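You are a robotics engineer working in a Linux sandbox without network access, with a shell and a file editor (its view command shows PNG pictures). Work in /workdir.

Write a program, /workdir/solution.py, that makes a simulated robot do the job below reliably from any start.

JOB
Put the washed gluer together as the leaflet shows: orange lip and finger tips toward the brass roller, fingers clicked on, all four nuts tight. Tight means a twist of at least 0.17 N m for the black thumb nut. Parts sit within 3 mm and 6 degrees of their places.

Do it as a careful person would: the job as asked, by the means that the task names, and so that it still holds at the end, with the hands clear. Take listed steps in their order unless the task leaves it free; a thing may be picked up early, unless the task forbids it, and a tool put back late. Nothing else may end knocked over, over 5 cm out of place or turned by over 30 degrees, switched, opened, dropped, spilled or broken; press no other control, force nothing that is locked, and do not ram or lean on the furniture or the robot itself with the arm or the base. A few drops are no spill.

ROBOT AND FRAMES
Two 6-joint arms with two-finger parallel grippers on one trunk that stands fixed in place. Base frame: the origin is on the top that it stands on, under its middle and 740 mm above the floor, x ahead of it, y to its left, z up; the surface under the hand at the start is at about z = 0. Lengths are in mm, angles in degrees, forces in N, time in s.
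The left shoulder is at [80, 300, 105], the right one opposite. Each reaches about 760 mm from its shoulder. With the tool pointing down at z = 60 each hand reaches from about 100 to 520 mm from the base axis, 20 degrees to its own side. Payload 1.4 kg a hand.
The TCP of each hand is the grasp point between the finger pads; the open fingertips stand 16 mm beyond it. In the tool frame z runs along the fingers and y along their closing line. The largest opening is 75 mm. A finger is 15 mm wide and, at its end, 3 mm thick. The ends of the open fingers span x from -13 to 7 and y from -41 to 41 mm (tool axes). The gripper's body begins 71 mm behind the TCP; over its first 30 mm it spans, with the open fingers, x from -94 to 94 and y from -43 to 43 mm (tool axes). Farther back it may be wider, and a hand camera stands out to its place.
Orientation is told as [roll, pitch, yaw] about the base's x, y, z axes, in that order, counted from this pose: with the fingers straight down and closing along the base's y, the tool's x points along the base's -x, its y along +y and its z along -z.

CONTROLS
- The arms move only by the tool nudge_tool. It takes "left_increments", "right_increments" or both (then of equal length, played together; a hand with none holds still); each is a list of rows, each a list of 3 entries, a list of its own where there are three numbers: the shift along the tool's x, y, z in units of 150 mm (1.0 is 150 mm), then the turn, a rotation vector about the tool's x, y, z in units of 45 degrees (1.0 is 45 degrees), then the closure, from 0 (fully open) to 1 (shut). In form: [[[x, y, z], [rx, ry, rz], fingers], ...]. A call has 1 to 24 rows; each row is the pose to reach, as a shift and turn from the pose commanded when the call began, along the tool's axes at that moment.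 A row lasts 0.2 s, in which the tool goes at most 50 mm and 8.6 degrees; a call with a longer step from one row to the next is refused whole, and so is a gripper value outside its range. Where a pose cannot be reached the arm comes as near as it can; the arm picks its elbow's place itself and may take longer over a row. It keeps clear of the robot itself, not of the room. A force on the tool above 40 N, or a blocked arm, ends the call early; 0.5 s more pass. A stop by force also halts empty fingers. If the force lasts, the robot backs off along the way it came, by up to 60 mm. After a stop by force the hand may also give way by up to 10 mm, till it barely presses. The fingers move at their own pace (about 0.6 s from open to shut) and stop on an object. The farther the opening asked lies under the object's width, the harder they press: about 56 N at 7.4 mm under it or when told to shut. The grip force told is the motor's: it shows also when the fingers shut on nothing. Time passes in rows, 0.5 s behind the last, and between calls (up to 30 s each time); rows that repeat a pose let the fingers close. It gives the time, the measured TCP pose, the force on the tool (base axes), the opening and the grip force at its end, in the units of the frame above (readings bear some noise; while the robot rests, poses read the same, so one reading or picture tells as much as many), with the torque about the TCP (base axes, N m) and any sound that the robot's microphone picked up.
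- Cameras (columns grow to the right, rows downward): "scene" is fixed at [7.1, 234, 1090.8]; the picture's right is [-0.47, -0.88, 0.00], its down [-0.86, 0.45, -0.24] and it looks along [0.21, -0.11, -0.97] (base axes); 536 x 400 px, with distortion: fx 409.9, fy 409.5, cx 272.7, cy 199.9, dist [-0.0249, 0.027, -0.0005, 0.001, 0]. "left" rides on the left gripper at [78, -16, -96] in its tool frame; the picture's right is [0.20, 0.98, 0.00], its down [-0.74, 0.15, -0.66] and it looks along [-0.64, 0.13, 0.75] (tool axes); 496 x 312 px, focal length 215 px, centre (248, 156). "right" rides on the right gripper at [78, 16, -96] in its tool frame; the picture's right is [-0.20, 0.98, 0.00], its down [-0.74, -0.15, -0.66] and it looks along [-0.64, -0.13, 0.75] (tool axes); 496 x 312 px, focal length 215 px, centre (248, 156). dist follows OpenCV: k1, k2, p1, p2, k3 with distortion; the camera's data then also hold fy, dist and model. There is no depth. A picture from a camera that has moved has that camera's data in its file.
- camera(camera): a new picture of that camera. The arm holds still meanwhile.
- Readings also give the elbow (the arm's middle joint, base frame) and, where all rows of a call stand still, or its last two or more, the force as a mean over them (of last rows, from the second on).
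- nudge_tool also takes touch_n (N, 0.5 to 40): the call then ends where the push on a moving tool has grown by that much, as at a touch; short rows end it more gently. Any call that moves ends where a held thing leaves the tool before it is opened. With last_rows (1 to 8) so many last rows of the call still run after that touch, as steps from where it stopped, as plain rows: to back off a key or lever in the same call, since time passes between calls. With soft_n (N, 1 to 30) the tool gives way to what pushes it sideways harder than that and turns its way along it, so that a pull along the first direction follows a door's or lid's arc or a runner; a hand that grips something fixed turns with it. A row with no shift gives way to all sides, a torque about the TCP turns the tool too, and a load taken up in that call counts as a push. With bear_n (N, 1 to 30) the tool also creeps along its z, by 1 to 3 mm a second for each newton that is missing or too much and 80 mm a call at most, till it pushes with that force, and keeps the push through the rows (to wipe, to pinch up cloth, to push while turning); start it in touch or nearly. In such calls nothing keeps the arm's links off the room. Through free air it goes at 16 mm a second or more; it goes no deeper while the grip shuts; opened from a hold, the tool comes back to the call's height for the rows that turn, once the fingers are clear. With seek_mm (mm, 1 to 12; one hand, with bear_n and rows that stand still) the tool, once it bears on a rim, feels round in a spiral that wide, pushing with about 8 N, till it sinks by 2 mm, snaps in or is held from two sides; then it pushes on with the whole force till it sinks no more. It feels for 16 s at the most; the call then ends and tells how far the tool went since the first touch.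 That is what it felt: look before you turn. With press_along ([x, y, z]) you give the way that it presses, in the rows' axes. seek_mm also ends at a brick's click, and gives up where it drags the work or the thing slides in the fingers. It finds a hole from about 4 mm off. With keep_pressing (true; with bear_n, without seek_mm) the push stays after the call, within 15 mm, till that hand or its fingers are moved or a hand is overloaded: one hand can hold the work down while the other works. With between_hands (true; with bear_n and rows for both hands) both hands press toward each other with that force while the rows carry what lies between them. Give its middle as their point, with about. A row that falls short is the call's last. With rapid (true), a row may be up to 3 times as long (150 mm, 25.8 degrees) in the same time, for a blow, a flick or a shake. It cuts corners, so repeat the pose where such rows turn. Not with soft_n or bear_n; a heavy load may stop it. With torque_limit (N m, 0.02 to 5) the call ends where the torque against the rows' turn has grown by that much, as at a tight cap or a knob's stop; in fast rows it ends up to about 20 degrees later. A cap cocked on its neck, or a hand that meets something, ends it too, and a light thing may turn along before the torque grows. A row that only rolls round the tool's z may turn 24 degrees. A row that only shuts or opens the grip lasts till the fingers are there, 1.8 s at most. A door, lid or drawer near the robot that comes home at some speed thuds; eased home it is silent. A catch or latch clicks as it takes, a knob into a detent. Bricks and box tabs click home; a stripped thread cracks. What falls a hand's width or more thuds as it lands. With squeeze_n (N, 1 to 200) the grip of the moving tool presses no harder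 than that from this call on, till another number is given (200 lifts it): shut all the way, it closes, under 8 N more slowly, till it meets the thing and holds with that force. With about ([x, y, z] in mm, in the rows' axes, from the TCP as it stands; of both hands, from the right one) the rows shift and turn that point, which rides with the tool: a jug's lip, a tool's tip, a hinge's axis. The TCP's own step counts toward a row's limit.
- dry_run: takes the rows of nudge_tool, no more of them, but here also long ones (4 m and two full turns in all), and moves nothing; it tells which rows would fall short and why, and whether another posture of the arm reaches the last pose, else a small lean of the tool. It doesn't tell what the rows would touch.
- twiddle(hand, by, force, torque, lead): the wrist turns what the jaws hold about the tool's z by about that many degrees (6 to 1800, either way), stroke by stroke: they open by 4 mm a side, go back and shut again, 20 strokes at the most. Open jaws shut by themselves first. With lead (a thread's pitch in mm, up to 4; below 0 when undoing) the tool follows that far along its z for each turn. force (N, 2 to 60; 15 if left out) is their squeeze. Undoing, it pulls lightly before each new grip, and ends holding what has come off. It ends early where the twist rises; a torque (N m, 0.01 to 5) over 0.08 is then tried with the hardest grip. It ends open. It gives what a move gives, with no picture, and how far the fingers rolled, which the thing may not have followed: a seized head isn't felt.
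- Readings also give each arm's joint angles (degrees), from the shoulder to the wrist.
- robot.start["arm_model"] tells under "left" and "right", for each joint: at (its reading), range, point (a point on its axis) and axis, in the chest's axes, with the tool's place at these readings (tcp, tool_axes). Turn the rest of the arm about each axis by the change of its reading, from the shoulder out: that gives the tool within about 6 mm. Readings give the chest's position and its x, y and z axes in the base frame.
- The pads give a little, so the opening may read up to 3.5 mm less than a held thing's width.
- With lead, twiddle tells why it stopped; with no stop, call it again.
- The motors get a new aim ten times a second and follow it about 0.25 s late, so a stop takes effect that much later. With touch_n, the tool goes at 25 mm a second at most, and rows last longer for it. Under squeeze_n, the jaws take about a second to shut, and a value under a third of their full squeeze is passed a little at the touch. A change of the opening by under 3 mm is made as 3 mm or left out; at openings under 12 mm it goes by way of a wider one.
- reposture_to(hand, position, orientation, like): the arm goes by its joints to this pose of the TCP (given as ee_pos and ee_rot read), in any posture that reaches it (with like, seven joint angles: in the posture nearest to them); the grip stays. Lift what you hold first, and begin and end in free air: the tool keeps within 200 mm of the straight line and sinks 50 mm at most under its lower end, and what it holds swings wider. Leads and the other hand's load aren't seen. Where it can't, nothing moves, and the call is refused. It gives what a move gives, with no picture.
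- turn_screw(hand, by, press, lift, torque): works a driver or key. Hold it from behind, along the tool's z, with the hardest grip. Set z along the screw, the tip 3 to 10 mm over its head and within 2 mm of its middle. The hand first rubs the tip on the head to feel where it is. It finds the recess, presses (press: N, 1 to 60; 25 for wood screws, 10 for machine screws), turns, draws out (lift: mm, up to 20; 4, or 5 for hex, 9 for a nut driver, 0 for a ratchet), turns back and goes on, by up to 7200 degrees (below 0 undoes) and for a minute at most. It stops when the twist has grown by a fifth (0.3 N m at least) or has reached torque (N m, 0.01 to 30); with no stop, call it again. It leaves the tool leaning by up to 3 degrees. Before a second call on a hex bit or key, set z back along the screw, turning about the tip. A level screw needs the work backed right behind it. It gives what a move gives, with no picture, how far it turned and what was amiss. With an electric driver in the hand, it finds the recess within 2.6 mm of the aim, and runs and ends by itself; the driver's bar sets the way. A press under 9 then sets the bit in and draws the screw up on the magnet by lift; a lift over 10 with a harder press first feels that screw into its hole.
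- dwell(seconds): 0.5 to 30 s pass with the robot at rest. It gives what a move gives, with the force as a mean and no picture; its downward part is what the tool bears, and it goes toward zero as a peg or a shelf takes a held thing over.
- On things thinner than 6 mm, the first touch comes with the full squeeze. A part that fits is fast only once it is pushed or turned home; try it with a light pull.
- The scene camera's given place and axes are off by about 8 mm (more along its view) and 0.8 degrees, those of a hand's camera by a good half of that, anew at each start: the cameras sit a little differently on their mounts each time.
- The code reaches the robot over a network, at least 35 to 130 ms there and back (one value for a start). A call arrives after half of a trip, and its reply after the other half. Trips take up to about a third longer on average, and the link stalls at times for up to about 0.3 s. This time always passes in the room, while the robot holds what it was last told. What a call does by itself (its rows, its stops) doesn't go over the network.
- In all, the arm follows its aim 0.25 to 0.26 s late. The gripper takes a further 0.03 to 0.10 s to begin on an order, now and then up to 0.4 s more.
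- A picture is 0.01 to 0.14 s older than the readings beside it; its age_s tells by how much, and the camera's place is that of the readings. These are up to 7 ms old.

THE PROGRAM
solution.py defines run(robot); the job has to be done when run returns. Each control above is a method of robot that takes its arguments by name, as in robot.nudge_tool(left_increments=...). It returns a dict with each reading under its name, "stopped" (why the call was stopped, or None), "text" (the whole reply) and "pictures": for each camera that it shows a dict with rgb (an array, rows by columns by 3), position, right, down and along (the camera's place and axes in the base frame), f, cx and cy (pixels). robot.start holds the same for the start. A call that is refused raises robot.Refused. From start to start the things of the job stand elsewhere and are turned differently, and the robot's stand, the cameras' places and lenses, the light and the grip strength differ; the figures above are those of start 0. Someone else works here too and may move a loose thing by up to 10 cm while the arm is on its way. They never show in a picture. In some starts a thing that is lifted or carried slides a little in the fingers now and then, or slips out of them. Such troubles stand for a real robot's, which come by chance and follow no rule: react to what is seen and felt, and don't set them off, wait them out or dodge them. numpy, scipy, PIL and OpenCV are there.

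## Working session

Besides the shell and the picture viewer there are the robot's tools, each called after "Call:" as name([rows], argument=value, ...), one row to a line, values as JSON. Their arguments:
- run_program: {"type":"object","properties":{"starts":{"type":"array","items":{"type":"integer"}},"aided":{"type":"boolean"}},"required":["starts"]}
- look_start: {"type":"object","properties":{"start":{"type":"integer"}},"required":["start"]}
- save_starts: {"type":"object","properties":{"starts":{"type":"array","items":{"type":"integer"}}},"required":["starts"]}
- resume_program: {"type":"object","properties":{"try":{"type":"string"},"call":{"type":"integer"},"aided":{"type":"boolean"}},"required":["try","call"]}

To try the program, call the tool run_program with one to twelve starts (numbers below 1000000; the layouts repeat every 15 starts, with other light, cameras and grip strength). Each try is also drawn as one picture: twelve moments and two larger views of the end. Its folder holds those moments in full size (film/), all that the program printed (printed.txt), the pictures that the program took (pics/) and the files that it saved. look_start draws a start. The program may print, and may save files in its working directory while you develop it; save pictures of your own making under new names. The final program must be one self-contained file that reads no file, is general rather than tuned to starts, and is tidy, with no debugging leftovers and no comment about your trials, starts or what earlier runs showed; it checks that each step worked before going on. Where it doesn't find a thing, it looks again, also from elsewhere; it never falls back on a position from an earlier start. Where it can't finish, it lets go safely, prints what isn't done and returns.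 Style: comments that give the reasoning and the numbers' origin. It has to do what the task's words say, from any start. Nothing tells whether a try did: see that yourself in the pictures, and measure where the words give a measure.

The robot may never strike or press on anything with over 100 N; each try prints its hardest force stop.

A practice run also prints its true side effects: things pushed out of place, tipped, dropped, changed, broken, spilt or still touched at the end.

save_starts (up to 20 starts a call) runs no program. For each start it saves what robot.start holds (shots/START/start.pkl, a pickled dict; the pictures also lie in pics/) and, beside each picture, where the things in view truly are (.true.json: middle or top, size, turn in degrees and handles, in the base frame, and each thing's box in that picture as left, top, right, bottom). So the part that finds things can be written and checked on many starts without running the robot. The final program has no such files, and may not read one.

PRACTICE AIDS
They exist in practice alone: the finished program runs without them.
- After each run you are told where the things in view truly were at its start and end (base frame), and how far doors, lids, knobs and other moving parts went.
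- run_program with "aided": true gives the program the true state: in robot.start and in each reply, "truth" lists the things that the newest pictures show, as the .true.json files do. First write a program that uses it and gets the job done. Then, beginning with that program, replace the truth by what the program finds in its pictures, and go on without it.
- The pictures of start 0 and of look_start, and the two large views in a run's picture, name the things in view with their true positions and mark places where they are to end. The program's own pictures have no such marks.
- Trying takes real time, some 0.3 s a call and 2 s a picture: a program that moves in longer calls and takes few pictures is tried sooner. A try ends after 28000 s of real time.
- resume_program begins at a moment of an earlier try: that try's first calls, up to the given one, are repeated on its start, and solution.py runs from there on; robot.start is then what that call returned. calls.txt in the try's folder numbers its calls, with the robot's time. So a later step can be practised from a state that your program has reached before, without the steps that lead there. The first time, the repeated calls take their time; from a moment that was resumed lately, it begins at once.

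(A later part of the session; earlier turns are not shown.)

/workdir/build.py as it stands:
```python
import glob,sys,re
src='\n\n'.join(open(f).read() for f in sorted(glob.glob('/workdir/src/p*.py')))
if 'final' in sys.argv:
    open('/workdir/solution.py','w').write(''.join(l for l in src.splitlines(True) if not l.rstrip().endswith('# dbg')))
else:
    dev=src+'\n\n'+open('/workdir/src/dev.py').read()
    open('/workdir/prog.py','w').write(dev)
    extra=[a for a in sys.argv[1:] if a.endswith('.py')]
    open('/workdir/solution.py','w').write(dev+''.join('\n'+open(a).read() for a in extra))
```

```bash
cd /workdir && python3 build.py && wc -l src/*.py
```

```text
    57 src/dev.py
    98 src/p0_head.py
   312 src/p1_shapes.py
   197 src/p2_vision.py
   277 src/p3_arm.py
   216 src/p4_parts.py
   285 src/p5_bench.py
   140 src/p6_plans.py
   361 src/p7_handling.py
    89 src/p8_nuts.py
   123 src/p9_job.py
  2155 total
```

```bash
cd /workdir && cat src/p0_head.py src/p4_parts.py src/p5_bench.py
```

```text
"""Assembles the wrap gluer in the order of its leaflet.

The arms' readings are off by millimetres and degrees, while the fits leave about half a millimetre.
So every part, the frame and the robot's own fingers are described as solids, and their edges are
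fitted to the hand cameras' pictures. A held part is steered by where it is seen against the frame.

Lengths are in mm, forces in N; angles are in degrees unless they are rotation vectors (radians).
Poses are 4 x 4 matrices.
"""
from contextlib import suppress

import cv2
import numpy as np
from scipy.spatial import ConvexHull
from scipy.spatial.transform import Rotation

inv = np.linalg.inv
norm = np.linalg.norm


class Trouble(Exception):
    """A step did not work out; the caller looks again and retries, or gives up."""


# ---------------------------------------------------------------------------------------------
# Poses
# ---------------------------------------------------------------------------------------------

def twist(x):
    """The pose with shift x[:3] and rotation vector x[3:]."""
    T = np.eye(4)
    T[:3, :3] = cv2.Rodrigues(np.array(x[3:], float))[0]
    T[:3, 3] = x[:3]
    return T


def untwist(T):
    return np.concatenate([T[:3, 3], cv2.Rodrigues(T[:3, :3].copy())[0][:, 0]])


def skew(v):
    return np.array([[0, -v[2], v[1]], [v[2], 0, -v[0]], [-v[1], v[0], 0]])


def adjoint(T):
    """Takes a small motion (shift, rotation vector) from the pose's own axes into the outer ones."""
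    R = T[:3, :3]
    return np.block([[R, skew(T[:3, 3]) @ R], [np.zeros((3, 3)), R]])


def shift(x=0.0, y=0.0, z=0.0):
    return twist([x, y, z, 0, 0, 0])


def turn(roll=0.0, pitch=0.0, yaw=0.0):
    T = np.eye(4)
    T[:3, :3] = Rotation.from_euler("xyz", [roll, pitch, yaw], degrees=True).as_matrix()
    return T


def moved(T, points):
    return np.asarray(points) @ T[:3, :3].T + T[:3, 3]


def about(point, T):
    """The motion T with its turn taken about `point`."""
    return shift(*point) @ T @ shift(*-np.asarray(point))


def raised(T, height):
    return shift(z=height) @ T


def yaw_of(T):
    return np.degrees(np.arctan2(T[1, 0], T[0, 0]))


def tilt_of(T):
    return np.degrees(np.arccos(np.clip(T[2, 2], -1, 1)))


def gap(A, B):
    """Distance and angle between two poses."""
    x = untwist(inv(A) @ B)
    return norm(x[:3]), np.degrees(norm(x[3:]))


def blend(A, B, share):
    x = untwist(inv(A) @ B)
    return A @ twist(x * share)


DOWN = turn(pitch=180)  # the tool's axes with the fingers straight down


def tool_pose(position, yaw=0.0, lean=0.0):
    """Fingers down, leaning away from the camera by `lean`; the camera looks toward `yaw`."""
    return shift(*position) @ turn(pitch=-lean, yaw=yaw) @ DOWN
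# ---------------------------------------------------------------------------------------------
# The parts, and how they are found
# ---------------------------------------------------------------------------------------------

# Ranges of (redder, bluer, brighter) against the table, wide enough for highlights and shade.
BARE = (-0.07, -0.08, -1.2), (0.07, 0.08, 0.6)
STEEL = (0.08, 0.03, -0.6), (0.3, 0.24, 3)
BLACK = (0.07, 0.0, -4), (0.3, 0.3, -0.25)
NYLON = (0.08, -0.09, -0.6), (0.28, 0.11, 3)
BRASS = (0.08, -3, -2), (0.55, -0.22, 3)
BRONZE = (0.2, -3, -2), (0.7, -0.25, 3)
RED = (0.55, -0.25, -3), (3, 0.3, 3)
ORANGE = (0.5, -0.8, -3), (0.9, -0.25, 3)
PAPER = (0.08, -3, -4), (3, 3, 3)


def painted(colour, limits):
    return cv2.inRange(colour.astype(np.float32), *limits) / np.float32(255)


class Kind:
    """A kind of part.

    seats: its places (x, y, z) in the frame's axes
    entry: the height over its seat at which it enters its guides
    hold: where the fingertips may take it (a list of x, y, z), whether they close along "x" or "y", and its width there
    weight: roughly, as the arm's sag showed it
    period: the turn about the vertical after which it looks and fits the same (0 if it is round)
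    rests: the heights at which its origin may lie before it is picked up
    coloured: picks the solids that have the colour, if not all have it
    ledge: for what goes in tipped, the height over its seat at which its low side is in and its high side still out
    tip: the roll and pitch with which it goes in, which lower one side by 5 mm
    aside: how far along x it keeps off its seat on the way down, to clear the caps or the pillars
    proud: how high over its seat it stays when it has only been dropped in
    """

    def __init__(self, name, shape, colour, seats, entry, hold, weight=0.0, period=180, rests=(0,),
                 coloured=slice(None), ledge=None, tip=(3.5, 0), aside=0.0, proud=0.0):
        self.name, self.shape, self.colour, self.entry, self.weight = name, shape, colour, entry, weight
        self.seats, self.count = [shift(*seat) for seat in seats], len(seats)
        self.tips, self.across, self.width = hold
        self.period, self.rests = period, rests
        self.ledge, self.tip, self.aside, self.proud = ledge, tip, aside, proud
        self.floor = -shape.corners[:, 2].min()  # its origin's height on the bare table
        self.patch = Shape(3.0)
        for corners in shape.corners_by_solid[coloured]:
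            self.patch.solid(corners)
        self.patch.done()

    def turns(self):
        return [turn(yaw=yaw) for yaw in range(0, 360, self.period or 45)]


def on_cheeks(z):
    return [(0, a * CHEEK_Y, z) for a in SIGNS]


PAN = Kind("glue pan", pan_shape(), STEEL, [(0, 0, BASE_TOP)], 7,
           ([(a * 37, y, 15) for a in SIGNS for y in (-19, 19)], "x", 2), 1.6, ledge=6.2, tip=(2.2, 4.2))
BRASS_ROLLER = Kind("brass roller", roller_shape(20, 7), BRASS, [(0, 0, SILL + 20)], 15, ([(0, 0, -12)], "x", 40), 5.0,
                    rests=(25,), coloured=slice(1), ledge=11.2)
BLACK_ROLLER = Kind("black roller", roller_shape(14, 6), BLACK, [(0, 0, SILL + 54.4)], 13, ([(0, 0, -10)], "x", 28),
                    2.0, rests=(25,), coloured=slice(1), ledge=7.0)
WIPER = Kind("wiper bar", bar_shape(True), ORANGE, [(-NOTCH_X, 0, NOTCH_FLOOR - 3)], 22,
             ([(0, y, 9) for y in (0, -25, 25)], "x", 15.8), 1.2, period=360, coloured=slice(3, 4), ledge=16.9,
             aside=0.9)
PEG_BAR = Kind("peg bar", bar_shape(False), STEEL, [(NOTCH_X, 0, NOTCH_FLOOR - 3)], 17,
               ([(0, y, 3) for y in (0, -20, 20, -35, 35, -55, 55)], "x", 15.8), 1.5, ledge=16.9)
PLATE = Kind("feed plate", plate_shape(), STEEL, [(PILLAR_X, 0, PILLAR_TOP)], 10, ([(0, 0, -1)], "x", 56),
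             1.5, rests=(0, 10), aside=-5.0)  # it may lie on a strip
CAP = Kind("red cap", cap_shape(), RED, on_cheeks(POST_TOP), 22.5, ([(x, 0, 1.5) for x in (0, -25, 25)], "y", 17.8))
BRONZE_BEARING = Kind("bronze bearing", bearing_shape(15, 30), BRONZE, on_cheeks(SILL), 64, ([(0, 0, 12)], "y", 19), 1.0)
NYLON_BEARING = Kind("nylon bearing", bearing_shape(19.4, 32), NYLON, on_cheeks(SILL + 30), 34, ([(0, 0, 12)], "y", 19))
FINGER = Kind("brass finger", finger_shape(), BRASS, [(NOTCH_X, a * PEG_PITCH, NOTCH_FLOOR + 13) for a in (-1, 0, 1)],
              6.5, ([(0, 0, 3)], "y", 13.8), period=360)
NUT = Kind("thumb nut", nut_shape(), BLACK, [(b * STUD_X, a * CHEEK_Y, POST_TOP + 10) for a in SIGNS for b in SIGNS],
           12.5, ([(0, 0, 2)], "y", 24.4), period=0, proud=6.0)
# The large ones first: the small ones are not looked for on top of them.
KINDS = PAN, BRASS_ROLLER, BLACK_ROLLER, WIPER, PLATE, PEG_BAR, CAP, BRONZE_BEARING, NYLON_BEARING, FINGER, NUT


class Part:
    def __init__(self, kind, pose):
        self.kind, self.shape = kind, kind.shape
        self.pose = pose  # None while it is held
        self.first_pose = self.taken_from = pose
        self.in_hand = self.grasped = None  # its pose in the tool's axes while it is held, and before any wobble
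        self.refused = set()  # grips that have led to trouble
        self.seat = None  # its seat in the frame's axes, while it stands in that seat's guides
        self.fitted = False  # whether it is to stay there
        self.tight = False


class Overhead:
    """The table from straight above, put together from pictures; rows go along x, columns along y."""
    CELL, CORNER, SIZE = 2.0, np.array([40.0, -540.0]), (570, 310)

    def __init__(self, views, height):
        to_table = np.array([[0, self.CELL, self.CORNER[0]], [self.CELL, 0, self.CORNER[1]], [0, 0, height], [0, 0, 1]])
        total, weights = 0, np.full(self.SIZE[::-1], 1e-12)
        for view in views:
            lens = np.array([[view.focal, 0, view.centre[0]], [0, view.focal, view.centre[1]], [0, 0, 1]])
            warp = lens @ inv(view.camera)[:3] @ to_table
            pixels = np.mgrid[:view.size[0], :view.size[1]].T.reshape(-1, 2)
            rays = view.on_plane(pixels, height) - view.camera[:3, 3]
            # The steepest view of a spot rules, since it shows the least of the things' sides.
            weight = (np.maximum(-rays[:, 2], 0) / norm(rays, axis=1)).reshape(view.size[::-1]) ** 12
            weight = (weight * ~view.hand_mask() * (weight > 1e-5)).astype(np.float32)
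            flat = cv2.warpPerspective(np.dstack([view.colour, weight]).astype(np.float32), warp, self.SIZE,
                                       flags=cv2.INTER_LINEAR | cv2.WARP_INVERSE_MAP)
            total, weights = total + flat[..., :3] * flat[..., 3:], weights + flat[..., 3]
        self.colour, self.seen = total / weights[..., None], weights > 1e-6
        self.bare = painted(self.colour, BARE) * self.seen

    def footprint(self, bodies, grow=0.0, corner=CORNER, size=SIZE):
        mask = np.zeros(size[::-1], np.uint8)
        for shape, pose in bodies:
            for corners in shape.corners_by_solid:
                cells = (moved(pose, corners)[:, :2] - corner)[:, ::-1] / self.CELL
                cv2.fillConvexPoly(mask, cv2.convexHull((16 * cells).round().astype(np.int32)), 1, shift=4)
        return cv2.dilate(mask, cv2.getStructuringElement(cv2.MORPH_ELLIPSE, (2 * round(grow / self.CELL) + 1,) * 2))

    def cover(self, values, mask):
        """The mean of the values under a mask, for every place of its middle."""
        return cv2.filter2D(values.astype(np.float32), -1, np.float32(mask / mask.sum()), borderType=cv2.BORDER_CONSTANT)

    def stencil(self, shape, yaw, grow=0.0):
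        half = int((norm(shape.corners[:, :2], axis=1).max() + 30) / self.CELL)
        return self.footprint([(shape, turn(yaw=yaw))], grow, -half * self.CELL, (2 * half + 1,) * 2)

    def peaks(self, scores, yaws, apart, count):
        """The best poses of a stack of score maps, one for each yaw, that lie `apart` from each other."""
        best, poses = np.max(scores, axis=0), []
        for _ in range(count):
            row, column = np.unravel_index(best.argmax(), best.shape)
            if best[row, column] <= 0:
                break
            yaw = yaws[np.argmax([score[row, column] for score in scores])]
            poses.append(shift(*self.CORNER + self.CELL * np.array([row, column])) @ turn(yaw=yaw))
            cv2.circle(best, (int(column), int(row)), int(apart / self.CELL), 0, -1)
        return poses

    def candidates(self, kind, taken):
        """Poses at which the kind's outline is filled with its colour and has none of it round it."""
        paint = painted(self.colour, kind.colour) * self.seen * (1 - self.footprint(taken))
        yaws, scores = range(0, kind.period or 1, 6 if kind.shape.radius > 60 else 15), []
        for yaw in yaws:
            ring = self.stencil(kind.shape, yaw, 14) - self.stencil(kind.shape, yaw, 4)
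            inside = self.cover(paint, self.stencil(kind.patch, yaw))
            scores.append((inside - 0.25) * (1.2 + self.cover(self.bare - paint, ring)))
        return self.peaks(scores, yaws, 20, kind.count + 3)

    def leaflet(self, frame):
        """The pose of the leaflet's board: a straight edge of its width with bare table before it."""
        margin, yaws, scores = Shape(8.0), np.arange(-24, 25, 1.5), []
        margin.box((0, 12), (-212, 212), (0, 1))
        margin.done()
        paper = painted(self.colour, PAPER) * self.seen
        for yaw in yaws:
            inside = self.stencil(margin, yaw)
            before = self.footprint([(margin, turn(yaw=yaw) @ shift(x=-14))], 0, -(len(inside) // 2) * self.CELL, inside.shape)
            scores.append(self.cover(paper, inside) - self.cover(paper, before) - 0.5)
        behind = self.CORNER[0] + self.CELL * np.arange(self.SIZE[1]) > frame[0, 3] + 60
        return self.peaks(np.array(scores) * behind[:, None], yaws, 20, 1)


def clear_views(views, shape, pose, others):
    """The views that show most of a shape, the clearest first."""
    merits = []
    for view in views:
        points = moved(inv(view.camera) @ pose, shape.skin[::1 + len(shape.skin) // 40])
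        share = view.unblocked(points, others).mean()
        merits.append((share > 0.4) * share ** 2 / norm(points.mean(0)))
    return [views[k] for k in np.argsort(merits)[::-1] if merits[k] > 0]


def likeness(view, kind, fit, others=()):
    """How well a fit explains the picture, from 0 to 1: by its edges and by its colour."""
    mask = view.silhouette([(kind.patch, fit.pose)]) & ~view.hand_mask() & ~view.silhouette(others)
    paint = painted(view.colour, kind.colour)[mask]
    return fit.share * (min(1.0, 0.3 + paint.mean()) if len(paint) else 1.0)


def lying(view, kind, guesses, reach, spread, others=()):
    """The best fit of a part that lies flat, within `reach` mm and `spread` degrees of one of the guesses."""
    step = min(10.0, np.degrees(3 / kind.shape.radius))
    yaws = np.arange(-(spread // step), spread // step + 1) * step if kind.period else [0]
    poses = view.sweep(kind.shape, [guess @ turn(yaw=yaw) for guess in guesses for yaw in yaws], grid(reach, 1.5), count=4)
    fits = [view.fit(kind.shape, pose, sigmas((4, 4, 0.5), (0.2, 0.2, 6)), others=others, reaches=(3, 2, 2, 1.5, 1.5))
            for pose in poses]
    for fit in fits:
        fit.likeness = likeness(view, kind, fit)
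    return max(fits, key=lambda fit: fit.likeness)


def search(kind, views, taken, screens, rests):
    """The parts of a kind that the views show outside the `taken` bodies: (likeness, pose), the best first."""
    found, overhead = [], Overhead(views, kind.rests[0] + kind.shape.centre[2])
    for guess in overhead.candidates(kind, taken):
        clear = clear_views(views, kind.shape, raised(guess, kind.rests[0]), screens)[:3]
        small = kind.shape.radius < 35  # too small for the top view to tell its turn
        for rest in rests:
            for first in clear[:2]:
                fit = lying(first, kind, [raised(guess, rest)], 12, kind.period / 2 if small else 8, screens)
                # A look-alike may fit from one side, but not from all.
                fits = [fit] + [lying(view, kind, [fit.pose], 3, 0, screens) for view in clear if view is not first]
                found.append((np.mean([each.likeness for each in fits]), fit.pose))
    kept, covered = [], overhead.footprint(taken)
< truncated lines 307-315 >
...----------------------------------------------------------------------
# The bench: what stands where, and how the arms get about
# ---------------------------------------------------------------------------------------------

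FOOT, TRUNK, LEAFLET, CRADLE = post_shape(62, 170), post_shape(45, 420), leaflet_shape(), cradle_shape()
CRUISE = 135.0  # clears the studs, the tallest thing of the kit, while the arms are not yet calibrated


class Bench:
    def __init__(self, robot):
        self.robot = robot
        self.arms = [Arm(robot, "left"), Arm(robot, "right")]
        self.frame = None  # the gluer frame's pose
        self.sightings = {}  # for each view, the frame in the tool's axes and a weight matrix
        self.fixtures = [(FOOT, shift(*arm.foot)) for arm in self.arms] + [(TRUNK, np.eye(4))]
        # Until the leaflet is found, the hands keep out of all the room behind the frame.
        self.leaflet = [(LEAFLET, shift(440, y)) for y in (-130, 230)]
        self.parts = []
        self.last_seen = {}  # for each kind, where a part of it went missing
        self.bare = None  # a top view of the table, for finding a spot to put something down

    def screens(self):
        return self.leaflet + ([] if self.frame is None else [(FRAME, self.frame)])

    def obstacles(self, without=()):
        return self.fixtures + self.screens() + [(part.shape, part.pose) for part in self.parts
                                                 if part.pose is not None and part not in without]

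    def assembly(self, but=None):
        return [(part.shape, part.pose) for part in self.parts if part.seat is not None and part.kind is not but]

    # Getting about

    def bodies(self, arm, tool, opening=None):
        held = [] if arm.held is None else [(arm.held.shape, tool @ arm.held.in_hand)]
        return hand_bodies(tool, arm.opening if opening is None else opening) + held

    def way_is_free(self, arm, a, b, margin):
        """Whether the way by the joints keeps off what is known, and above the loose parts, which may be moved."""
        obstacles = self.obstacles()
        count = int(max(gap(arm.pose_at(a), arm.pose_at(b))[0] / 15, abs(a - b).max() / 5)) + 1
        for k in range(count + 1):
            bodies = self.bodies(arm, arm.pose_at(a + (b - a) * k / count))
            if lowest(bodies) < 42 or clearance(bodies, obstacles, 12.0) < margin:
                return False
        return True

    def robot_allows(self, arm, path):
        """Asks the robot whether a list of joint angles keeps clear of its own body."""
        path = path[::-(1 + len(path) // 24)][::-1]
        text = self.robot.dry_run(**arm.rows([arm.forward(arm.aim_for(q))[0] for q in path]))["text"]
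        note('dry', text[:200]) if "fall short" in text else None  # dbg
        return "fall short" not in text

    def column(self, arm, q):
        """Joint angles from q upward in steps of 15 mm, as far as the arm gets without touching anything."""
        column, obstacles = [q], self.obstacles()
        margin = min(2, clearance(self.bodies(arm, arm.pose_at(q)), obstacles) - 0.5)
        for height in range(15, 215, 15):
            higher = arm.lifted(q, height)
            if higher is None or clearance(self.bodies(arm, arm.pose_at(higher)), obstacles) < margin:
                break
            column.append(higher)
        return column

    def travel(self, arm, q):
        """Takes the arm to these joint angles: up, across at the lowest level that is free, and down."""
        columns = [self.column(arm, end) for end in (arm.goal, q)]
        heights = [np.array([arm.pose_at(each)[2, 3] for each in column]) for column in columns]
        levels = {tuple(min(len(z) - 1, int((z < level).sum())) for z in heights) for level in range(0, 420, 15)}
        # Beside a tall thing there may be no way with 12 mm to spare; then the highest way is the safest.
        ways = [(level, 12) for level in sorted(levels)] + [(level, 0.4) for level in sorted(levels)[:-5:-1]]
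        for (i, j), margin in ways:
            up, down = columns[0][:i + 1], columns[1][j::-1]
            if self.way_is_free(arm, up[-1], down[0], margin):
                across = arm.eased(up[-1], down[0])
                if self.robot_allows(arm, up + across + down):
                    if not arm.aim_known:
                        arm.follow(up)
                        arm.renew_aim()
                        up = up[-1:]
                    return arm.follow(up[1:] + across + down[1:])
        raise Trouble("there is no free way")

    def viewpoint(self, arm, point, distance, yaws=(0, 45, -45, 90, -90), leans=(0, 10, 20, 30, 40), floor=60):
        """Joint angles that show a point in the half of the picture that the fingers leave free."""
        in_tool = moved(arm.mount, np.array([0, -0.27, 0.96]) * distance)
        obstacles = self.obstacles()
        for yaw in yaws:
            for lean in leans:
                tool = shift(*point) @ tool_pose((0, 0, 0), arm.bearing_of(point) + yaw, lean) @ shift(*-in_tool)
                q, bodies = arm.joints_for(tool, spare=4), self.bodies(arm, tool)
                if q is not None and lowest(bodies) > floor and clearance(bodies, obstacles, 15.0) >= 15:
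                    return q
        return None

    def look_from(self, arm, q):
        """A picture taken at these joint angles, or None if the arm cannot get there."""
        if q is None:
            return None
        try:
            self.travel(arm, q)
        except Trouble:
            return None
        return arm.picture()

    def look_at(self, arm, point, distance, **limits):
        return self.look_from(arm, self.viewpoint(arm, point, distance, **limits))

    def park(self, arm):
        q = arm.joints_for(tool_pose(arm.foot + [250, arm.sign * 60, 185], arm.sign * 14, 15))
        if abs(q - arm.goal).max() > 5:
            self.travel(arm, q)

    def make_room(self, arm):
        for other in self.arms:
            if other is not arm:
                self.park(other)

    # Calibration

    def adjust(self):
        """Refines the arms' errors and the frame's pose so that they explain all sightings of the frame."""
        # Joints are off by degrees, links and feet by millimetres; the frame lies flat on the table.
        spread = np.r_[np.radians([2.0] * 6), sigmas((1.5, 0.7, 1.5), 0.3), sigmas((2, 2, 4), (0.5, 0.7, 0.5))]
        prior = np.r_[spread, spread, 1e3, 1e3, 1e3] ** -2.0
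        for _ in range(3):
            H, g = np.diag(prior), -prior * np.r_[self.arms[0].errors, self.arms[1].errors, 0, 0, 0]
            for view, (seen, weight) in self.sightings.items():
                arm = view.arm
                back, J = inv(arm.pose_at(view.q)), np.zeros((6, 39))
                first = 18 * self.arms.index(arm)
                J[:, first:first + 18] = np.c_[arm.forward(view.q + arm.offsets)[1], np.eye(6),
                                               adjoint(back @ shift(*arm.foot))]
                J[:, 36:] = -adjoint(back @ self.frame)[:, [0, 1, 5]]
                error = untwist(back @ self.frame @ inv(seen))
                weight = weight / (1 + error @ weight @ error / 100)
                H, g = H + J.T @ weight @ J, g + J.T @ weight @ error
            step = np.linalg.solve(H, g)
            for k, arm in enumerate(self.arms):
                arm.set_errors(arm.errors + step[18 * k:18 * k + 18])
            self.frame = self.frame @ twist([step[36], step[37], 0, 0, 0, step[38]])

    def sight_frame(self, view, guesses, tilts=(0,), reach=20):
        """Looks for the frame round the guesses, allowing for a camera that is off by the tilts."""
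        view.arm.mount_camera(view)
        self.sightings.pop(view, None)
        best = Fit(None)
        for guess in guesses:
            poses = [about(view.tool[:3, 3], turn(a, b)) @ guess @ turn(yaw=yaw)
                     for a in tilts for b in tilts for yaw in tilts]
            for pose in view.slide(FRAME, poses, reach, count=4):
                fit = view.fit(FRAME, pose, sigmas(15, 5), view.tool, reaches=(8, 8, 6, 6, 5, 4, 3, 2, 1.5, 1.5))
                if fit.count > 200 and fit.share > best.share:
                    best = fit
            if best.share > 0.8:
                break
        note('frame', view.arm.side, best.share, best.count, '' if self.frame is None or best.pose is None else untwist(inv(self.frame) @ best.pose) * U)  # dbg
        if best.share < 0.7:  # a wrong place gives about 0.6, the right one 0.85
            return False
        if self.frame is None:
            self.frame = shift(*best.pose[:2, 3]) @ turn(yaw=yaw_of(best.pose))
        noise = inv(best.information + np.diag(sigmas(20, 10) ** -2.0)) + np.diag(sigmas(0.3, 0.08) ** 2)
        self.sightings[view] = inv(view.tool) @ best.pose, inv(noise)
        return True

    def move_frame(self, pose):
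        """Takes note that the frame, which stands loose, has been shifted with all that is in it."""
        pose = shift(*pose[:2, 3]) @ turn(yaw=yaw_of(pose))
        for part in self.parts:
            if part.seat is not None:
                part.pose = pose @ inv(self.frame) @ part.pose
        self.frame = pose

    def calibrate(self, arm):
        """Looks at the frame from many postures, which shows the errors of the arm's readings."""
        unsure = (-5, 0, 5), 36
        for point in ((330, 0, 0), (330, 150, 0), (330, -150, 0)):
            view = self.look_at(arm, point if self.frame is None else self.frame[:3, 3], 330, floor=CRUISE)
            if view is not None:
                arm.calibrate_camera()
                arm.mount_camera(view)
                known = [] if self.frame is None else [self.frame]
                if self.sight_frame(view, known + frame_guesses(view), *unsure):
                    break
        else:
            raise Trouble("the frame was not found")
        views = [view]
        for x, y, distance, yaw, lean in ((0, 40, 300, 45, 10), (-30, 60, 270, 85, 0), (0, 0, 260, 20, 35),
                                          (30, -20, 260, -10, 10), (0, 0, 300, -45, 15), (-40, 50, 280, -85, 0),
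                                          (-20, -40, 270, -60, 30), (0, 70, 260, 0, 0)):
            self.adjust()
            view = self.look_at(arm, moved(self.frame, (x, arm.sign * y, 20)), distance, yaws=(yaw, 0.6 * yaw),
                                leans=range(lean, 45, 8), floor=CRUISE - 10)
            if view is not None:
                views.append(view)
                self.sight_frame(view, [self.frame]) or self.sight_frame(view, [self.frame], *unsure)
        self.adjust()
        return views

    def survey(self, arm):
        """Pictures of the table in a fan round the arm's foot; each shows a strip 170 mm wide and 500 mm long."""
        views = []
        for bearing in (50, 30, 10, -10, -30, -48, -65):
            yaw = arm.sign * bearing
            for radius in (270, 245, 220):  # an offset of the wrist's joint may shorten the reach
                place = arm.foot + moved(turn(yaw=yaw), (radius, 0, 160))
                q = arm.joints_for(tool_pose(place, yaw - arm.sign * 90, -10), spare=2)
                view = self.look_from(arm, q)
                if view is not None:
                    views.append(view)
                    break
        return views

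    def begin(self):
        """Calibrates the arms, and finds the leaflet and the parts in the pictures taken on the way."""
        for arm in self.arms:
            arm.follow(arm.eased(arm.goal, arm.lifted(arm.goal, 70)))
            arm.renew_aim()
        views = []
        for arm in self.arms:
            views += self.calibrate(arm) + self.survey(arm)
            self.park(arm)
        for _ in range(2):  # now that the errors are roughly known, a wrong first fit can be put right
            for view in views:
                self.sight_frame(view, [self.frame], reach=8)
            self.adjust()
        for view in views:
            view.arm.mount_camera(view)
        note('errors', *[arm.errors * np.r_[[57.3] * 6, U, U] for arm in self.arms], untwist(self.frame) * U)  # dbg
        self.bare = Overhead(views, 0)
        self.leaflet = [(LEAFLET, pose) for pose in self.bare.leaflet(self.frame)] or self.leaflet
        for kind in KINDS:
            self.take_stock(kind, views)
        self.fixtures += [(CRADLE, part.pose) for part in self.parts if part.kind in (BRASS_ROLLER, BLACK_ROLLER)]

    # Finding the parts

    def missing(self, kind):
        return kind.count - sum(part.kind is kind for part in self.parts)

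    def lose(self, part, pose):
        self.parts.remove(part)
        self.last_seen[part.kind] = pose[:3, 3]

    def take_stock(self, kind, views):
        """Adds those parts of a kind that the views show and that are not yet known."""
        taken = [body for body in self.obstacles() if body[0] is not CRADLE]
        rests = {*kind.rests, kind.floor} if kind in self.last_seen else kind.rests  # a roller may have left its cradle
        found = search(kind, views, taken, self.screens(), rests)
        note('stock', kind.name, *[f'{s:.2f}@{p[0, 3]:.0f},{p[1, 3]:.0f},{p[2, 3]:.0f},{yaw_of(p):.0f}' for s, p in found[:self.missing(kind) + 1]])  # dbg
        self.parts += [Part(kind, pose) for score, pose in found[:self.missing(kind)] if score > 0.55]

    def look_round(self, kind, point):
        """Looks for missing parts of a kind near a point, and failing that on the whole table."""
        views = []
        for arm in sorted(self.arms, key=lambda arm: norm(point[:2] - arm.foot[:2])):
            self.make_room(arm)
            for dx, dy in ((0, 0), (-70, 0), (70, 0), (0, -80), (0, 80)):
                view = self.look_at(arm, np.array([point[0] + dx, point[1] + dy, 0]), 270, leans=(-10, 0, 10, 20, 30))
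                views += [view] if view else []
            if len(views) > 2:
                break
        if views:
            self.take_stock(kind, views)
        if self.missing(kind):
            views = []
            for arm in self.arms:
                self.make_room(arm)
                views += self.survey(arm)
            self.take_stock(kind, views)


def frame_guesses(view):
    """Poses round the largest blue patch on the table, the likeliest first."""
    redder, bluer, _ = view.colour.transpose(2, 0, 1)
    mask = cv2.morphologyEx(((bluer > 0.22) & (redder < 0.05)).astype(np.uint8), cv2.MORPH_OPEN, np.ones((5, 5)))
    points = view.on_plane(np.argwhere(mask)[:, ::-1], BASE_TOP)
    points = points[norm(points, axis=1) < 560]
    if len(points) < 2000:
        return []
    x, y, _ = np.percentile(points, (5, 95), axis=0).mean(0)
    offsets = [(dx, dy, yaw) for dx in range(-60, 61, 20) for dy in range(-60, 61, 20) for yaw in range(-30, 31, 10)]
    offsets.sort(key=lambda o: np.hypot(o[0], o[1]) + 3 * abs(o[2]))
    return [shift(x + dx, y + dy) @ turn(yaw=yaw) for dx, dy, yaw in offsets[:60]]
```

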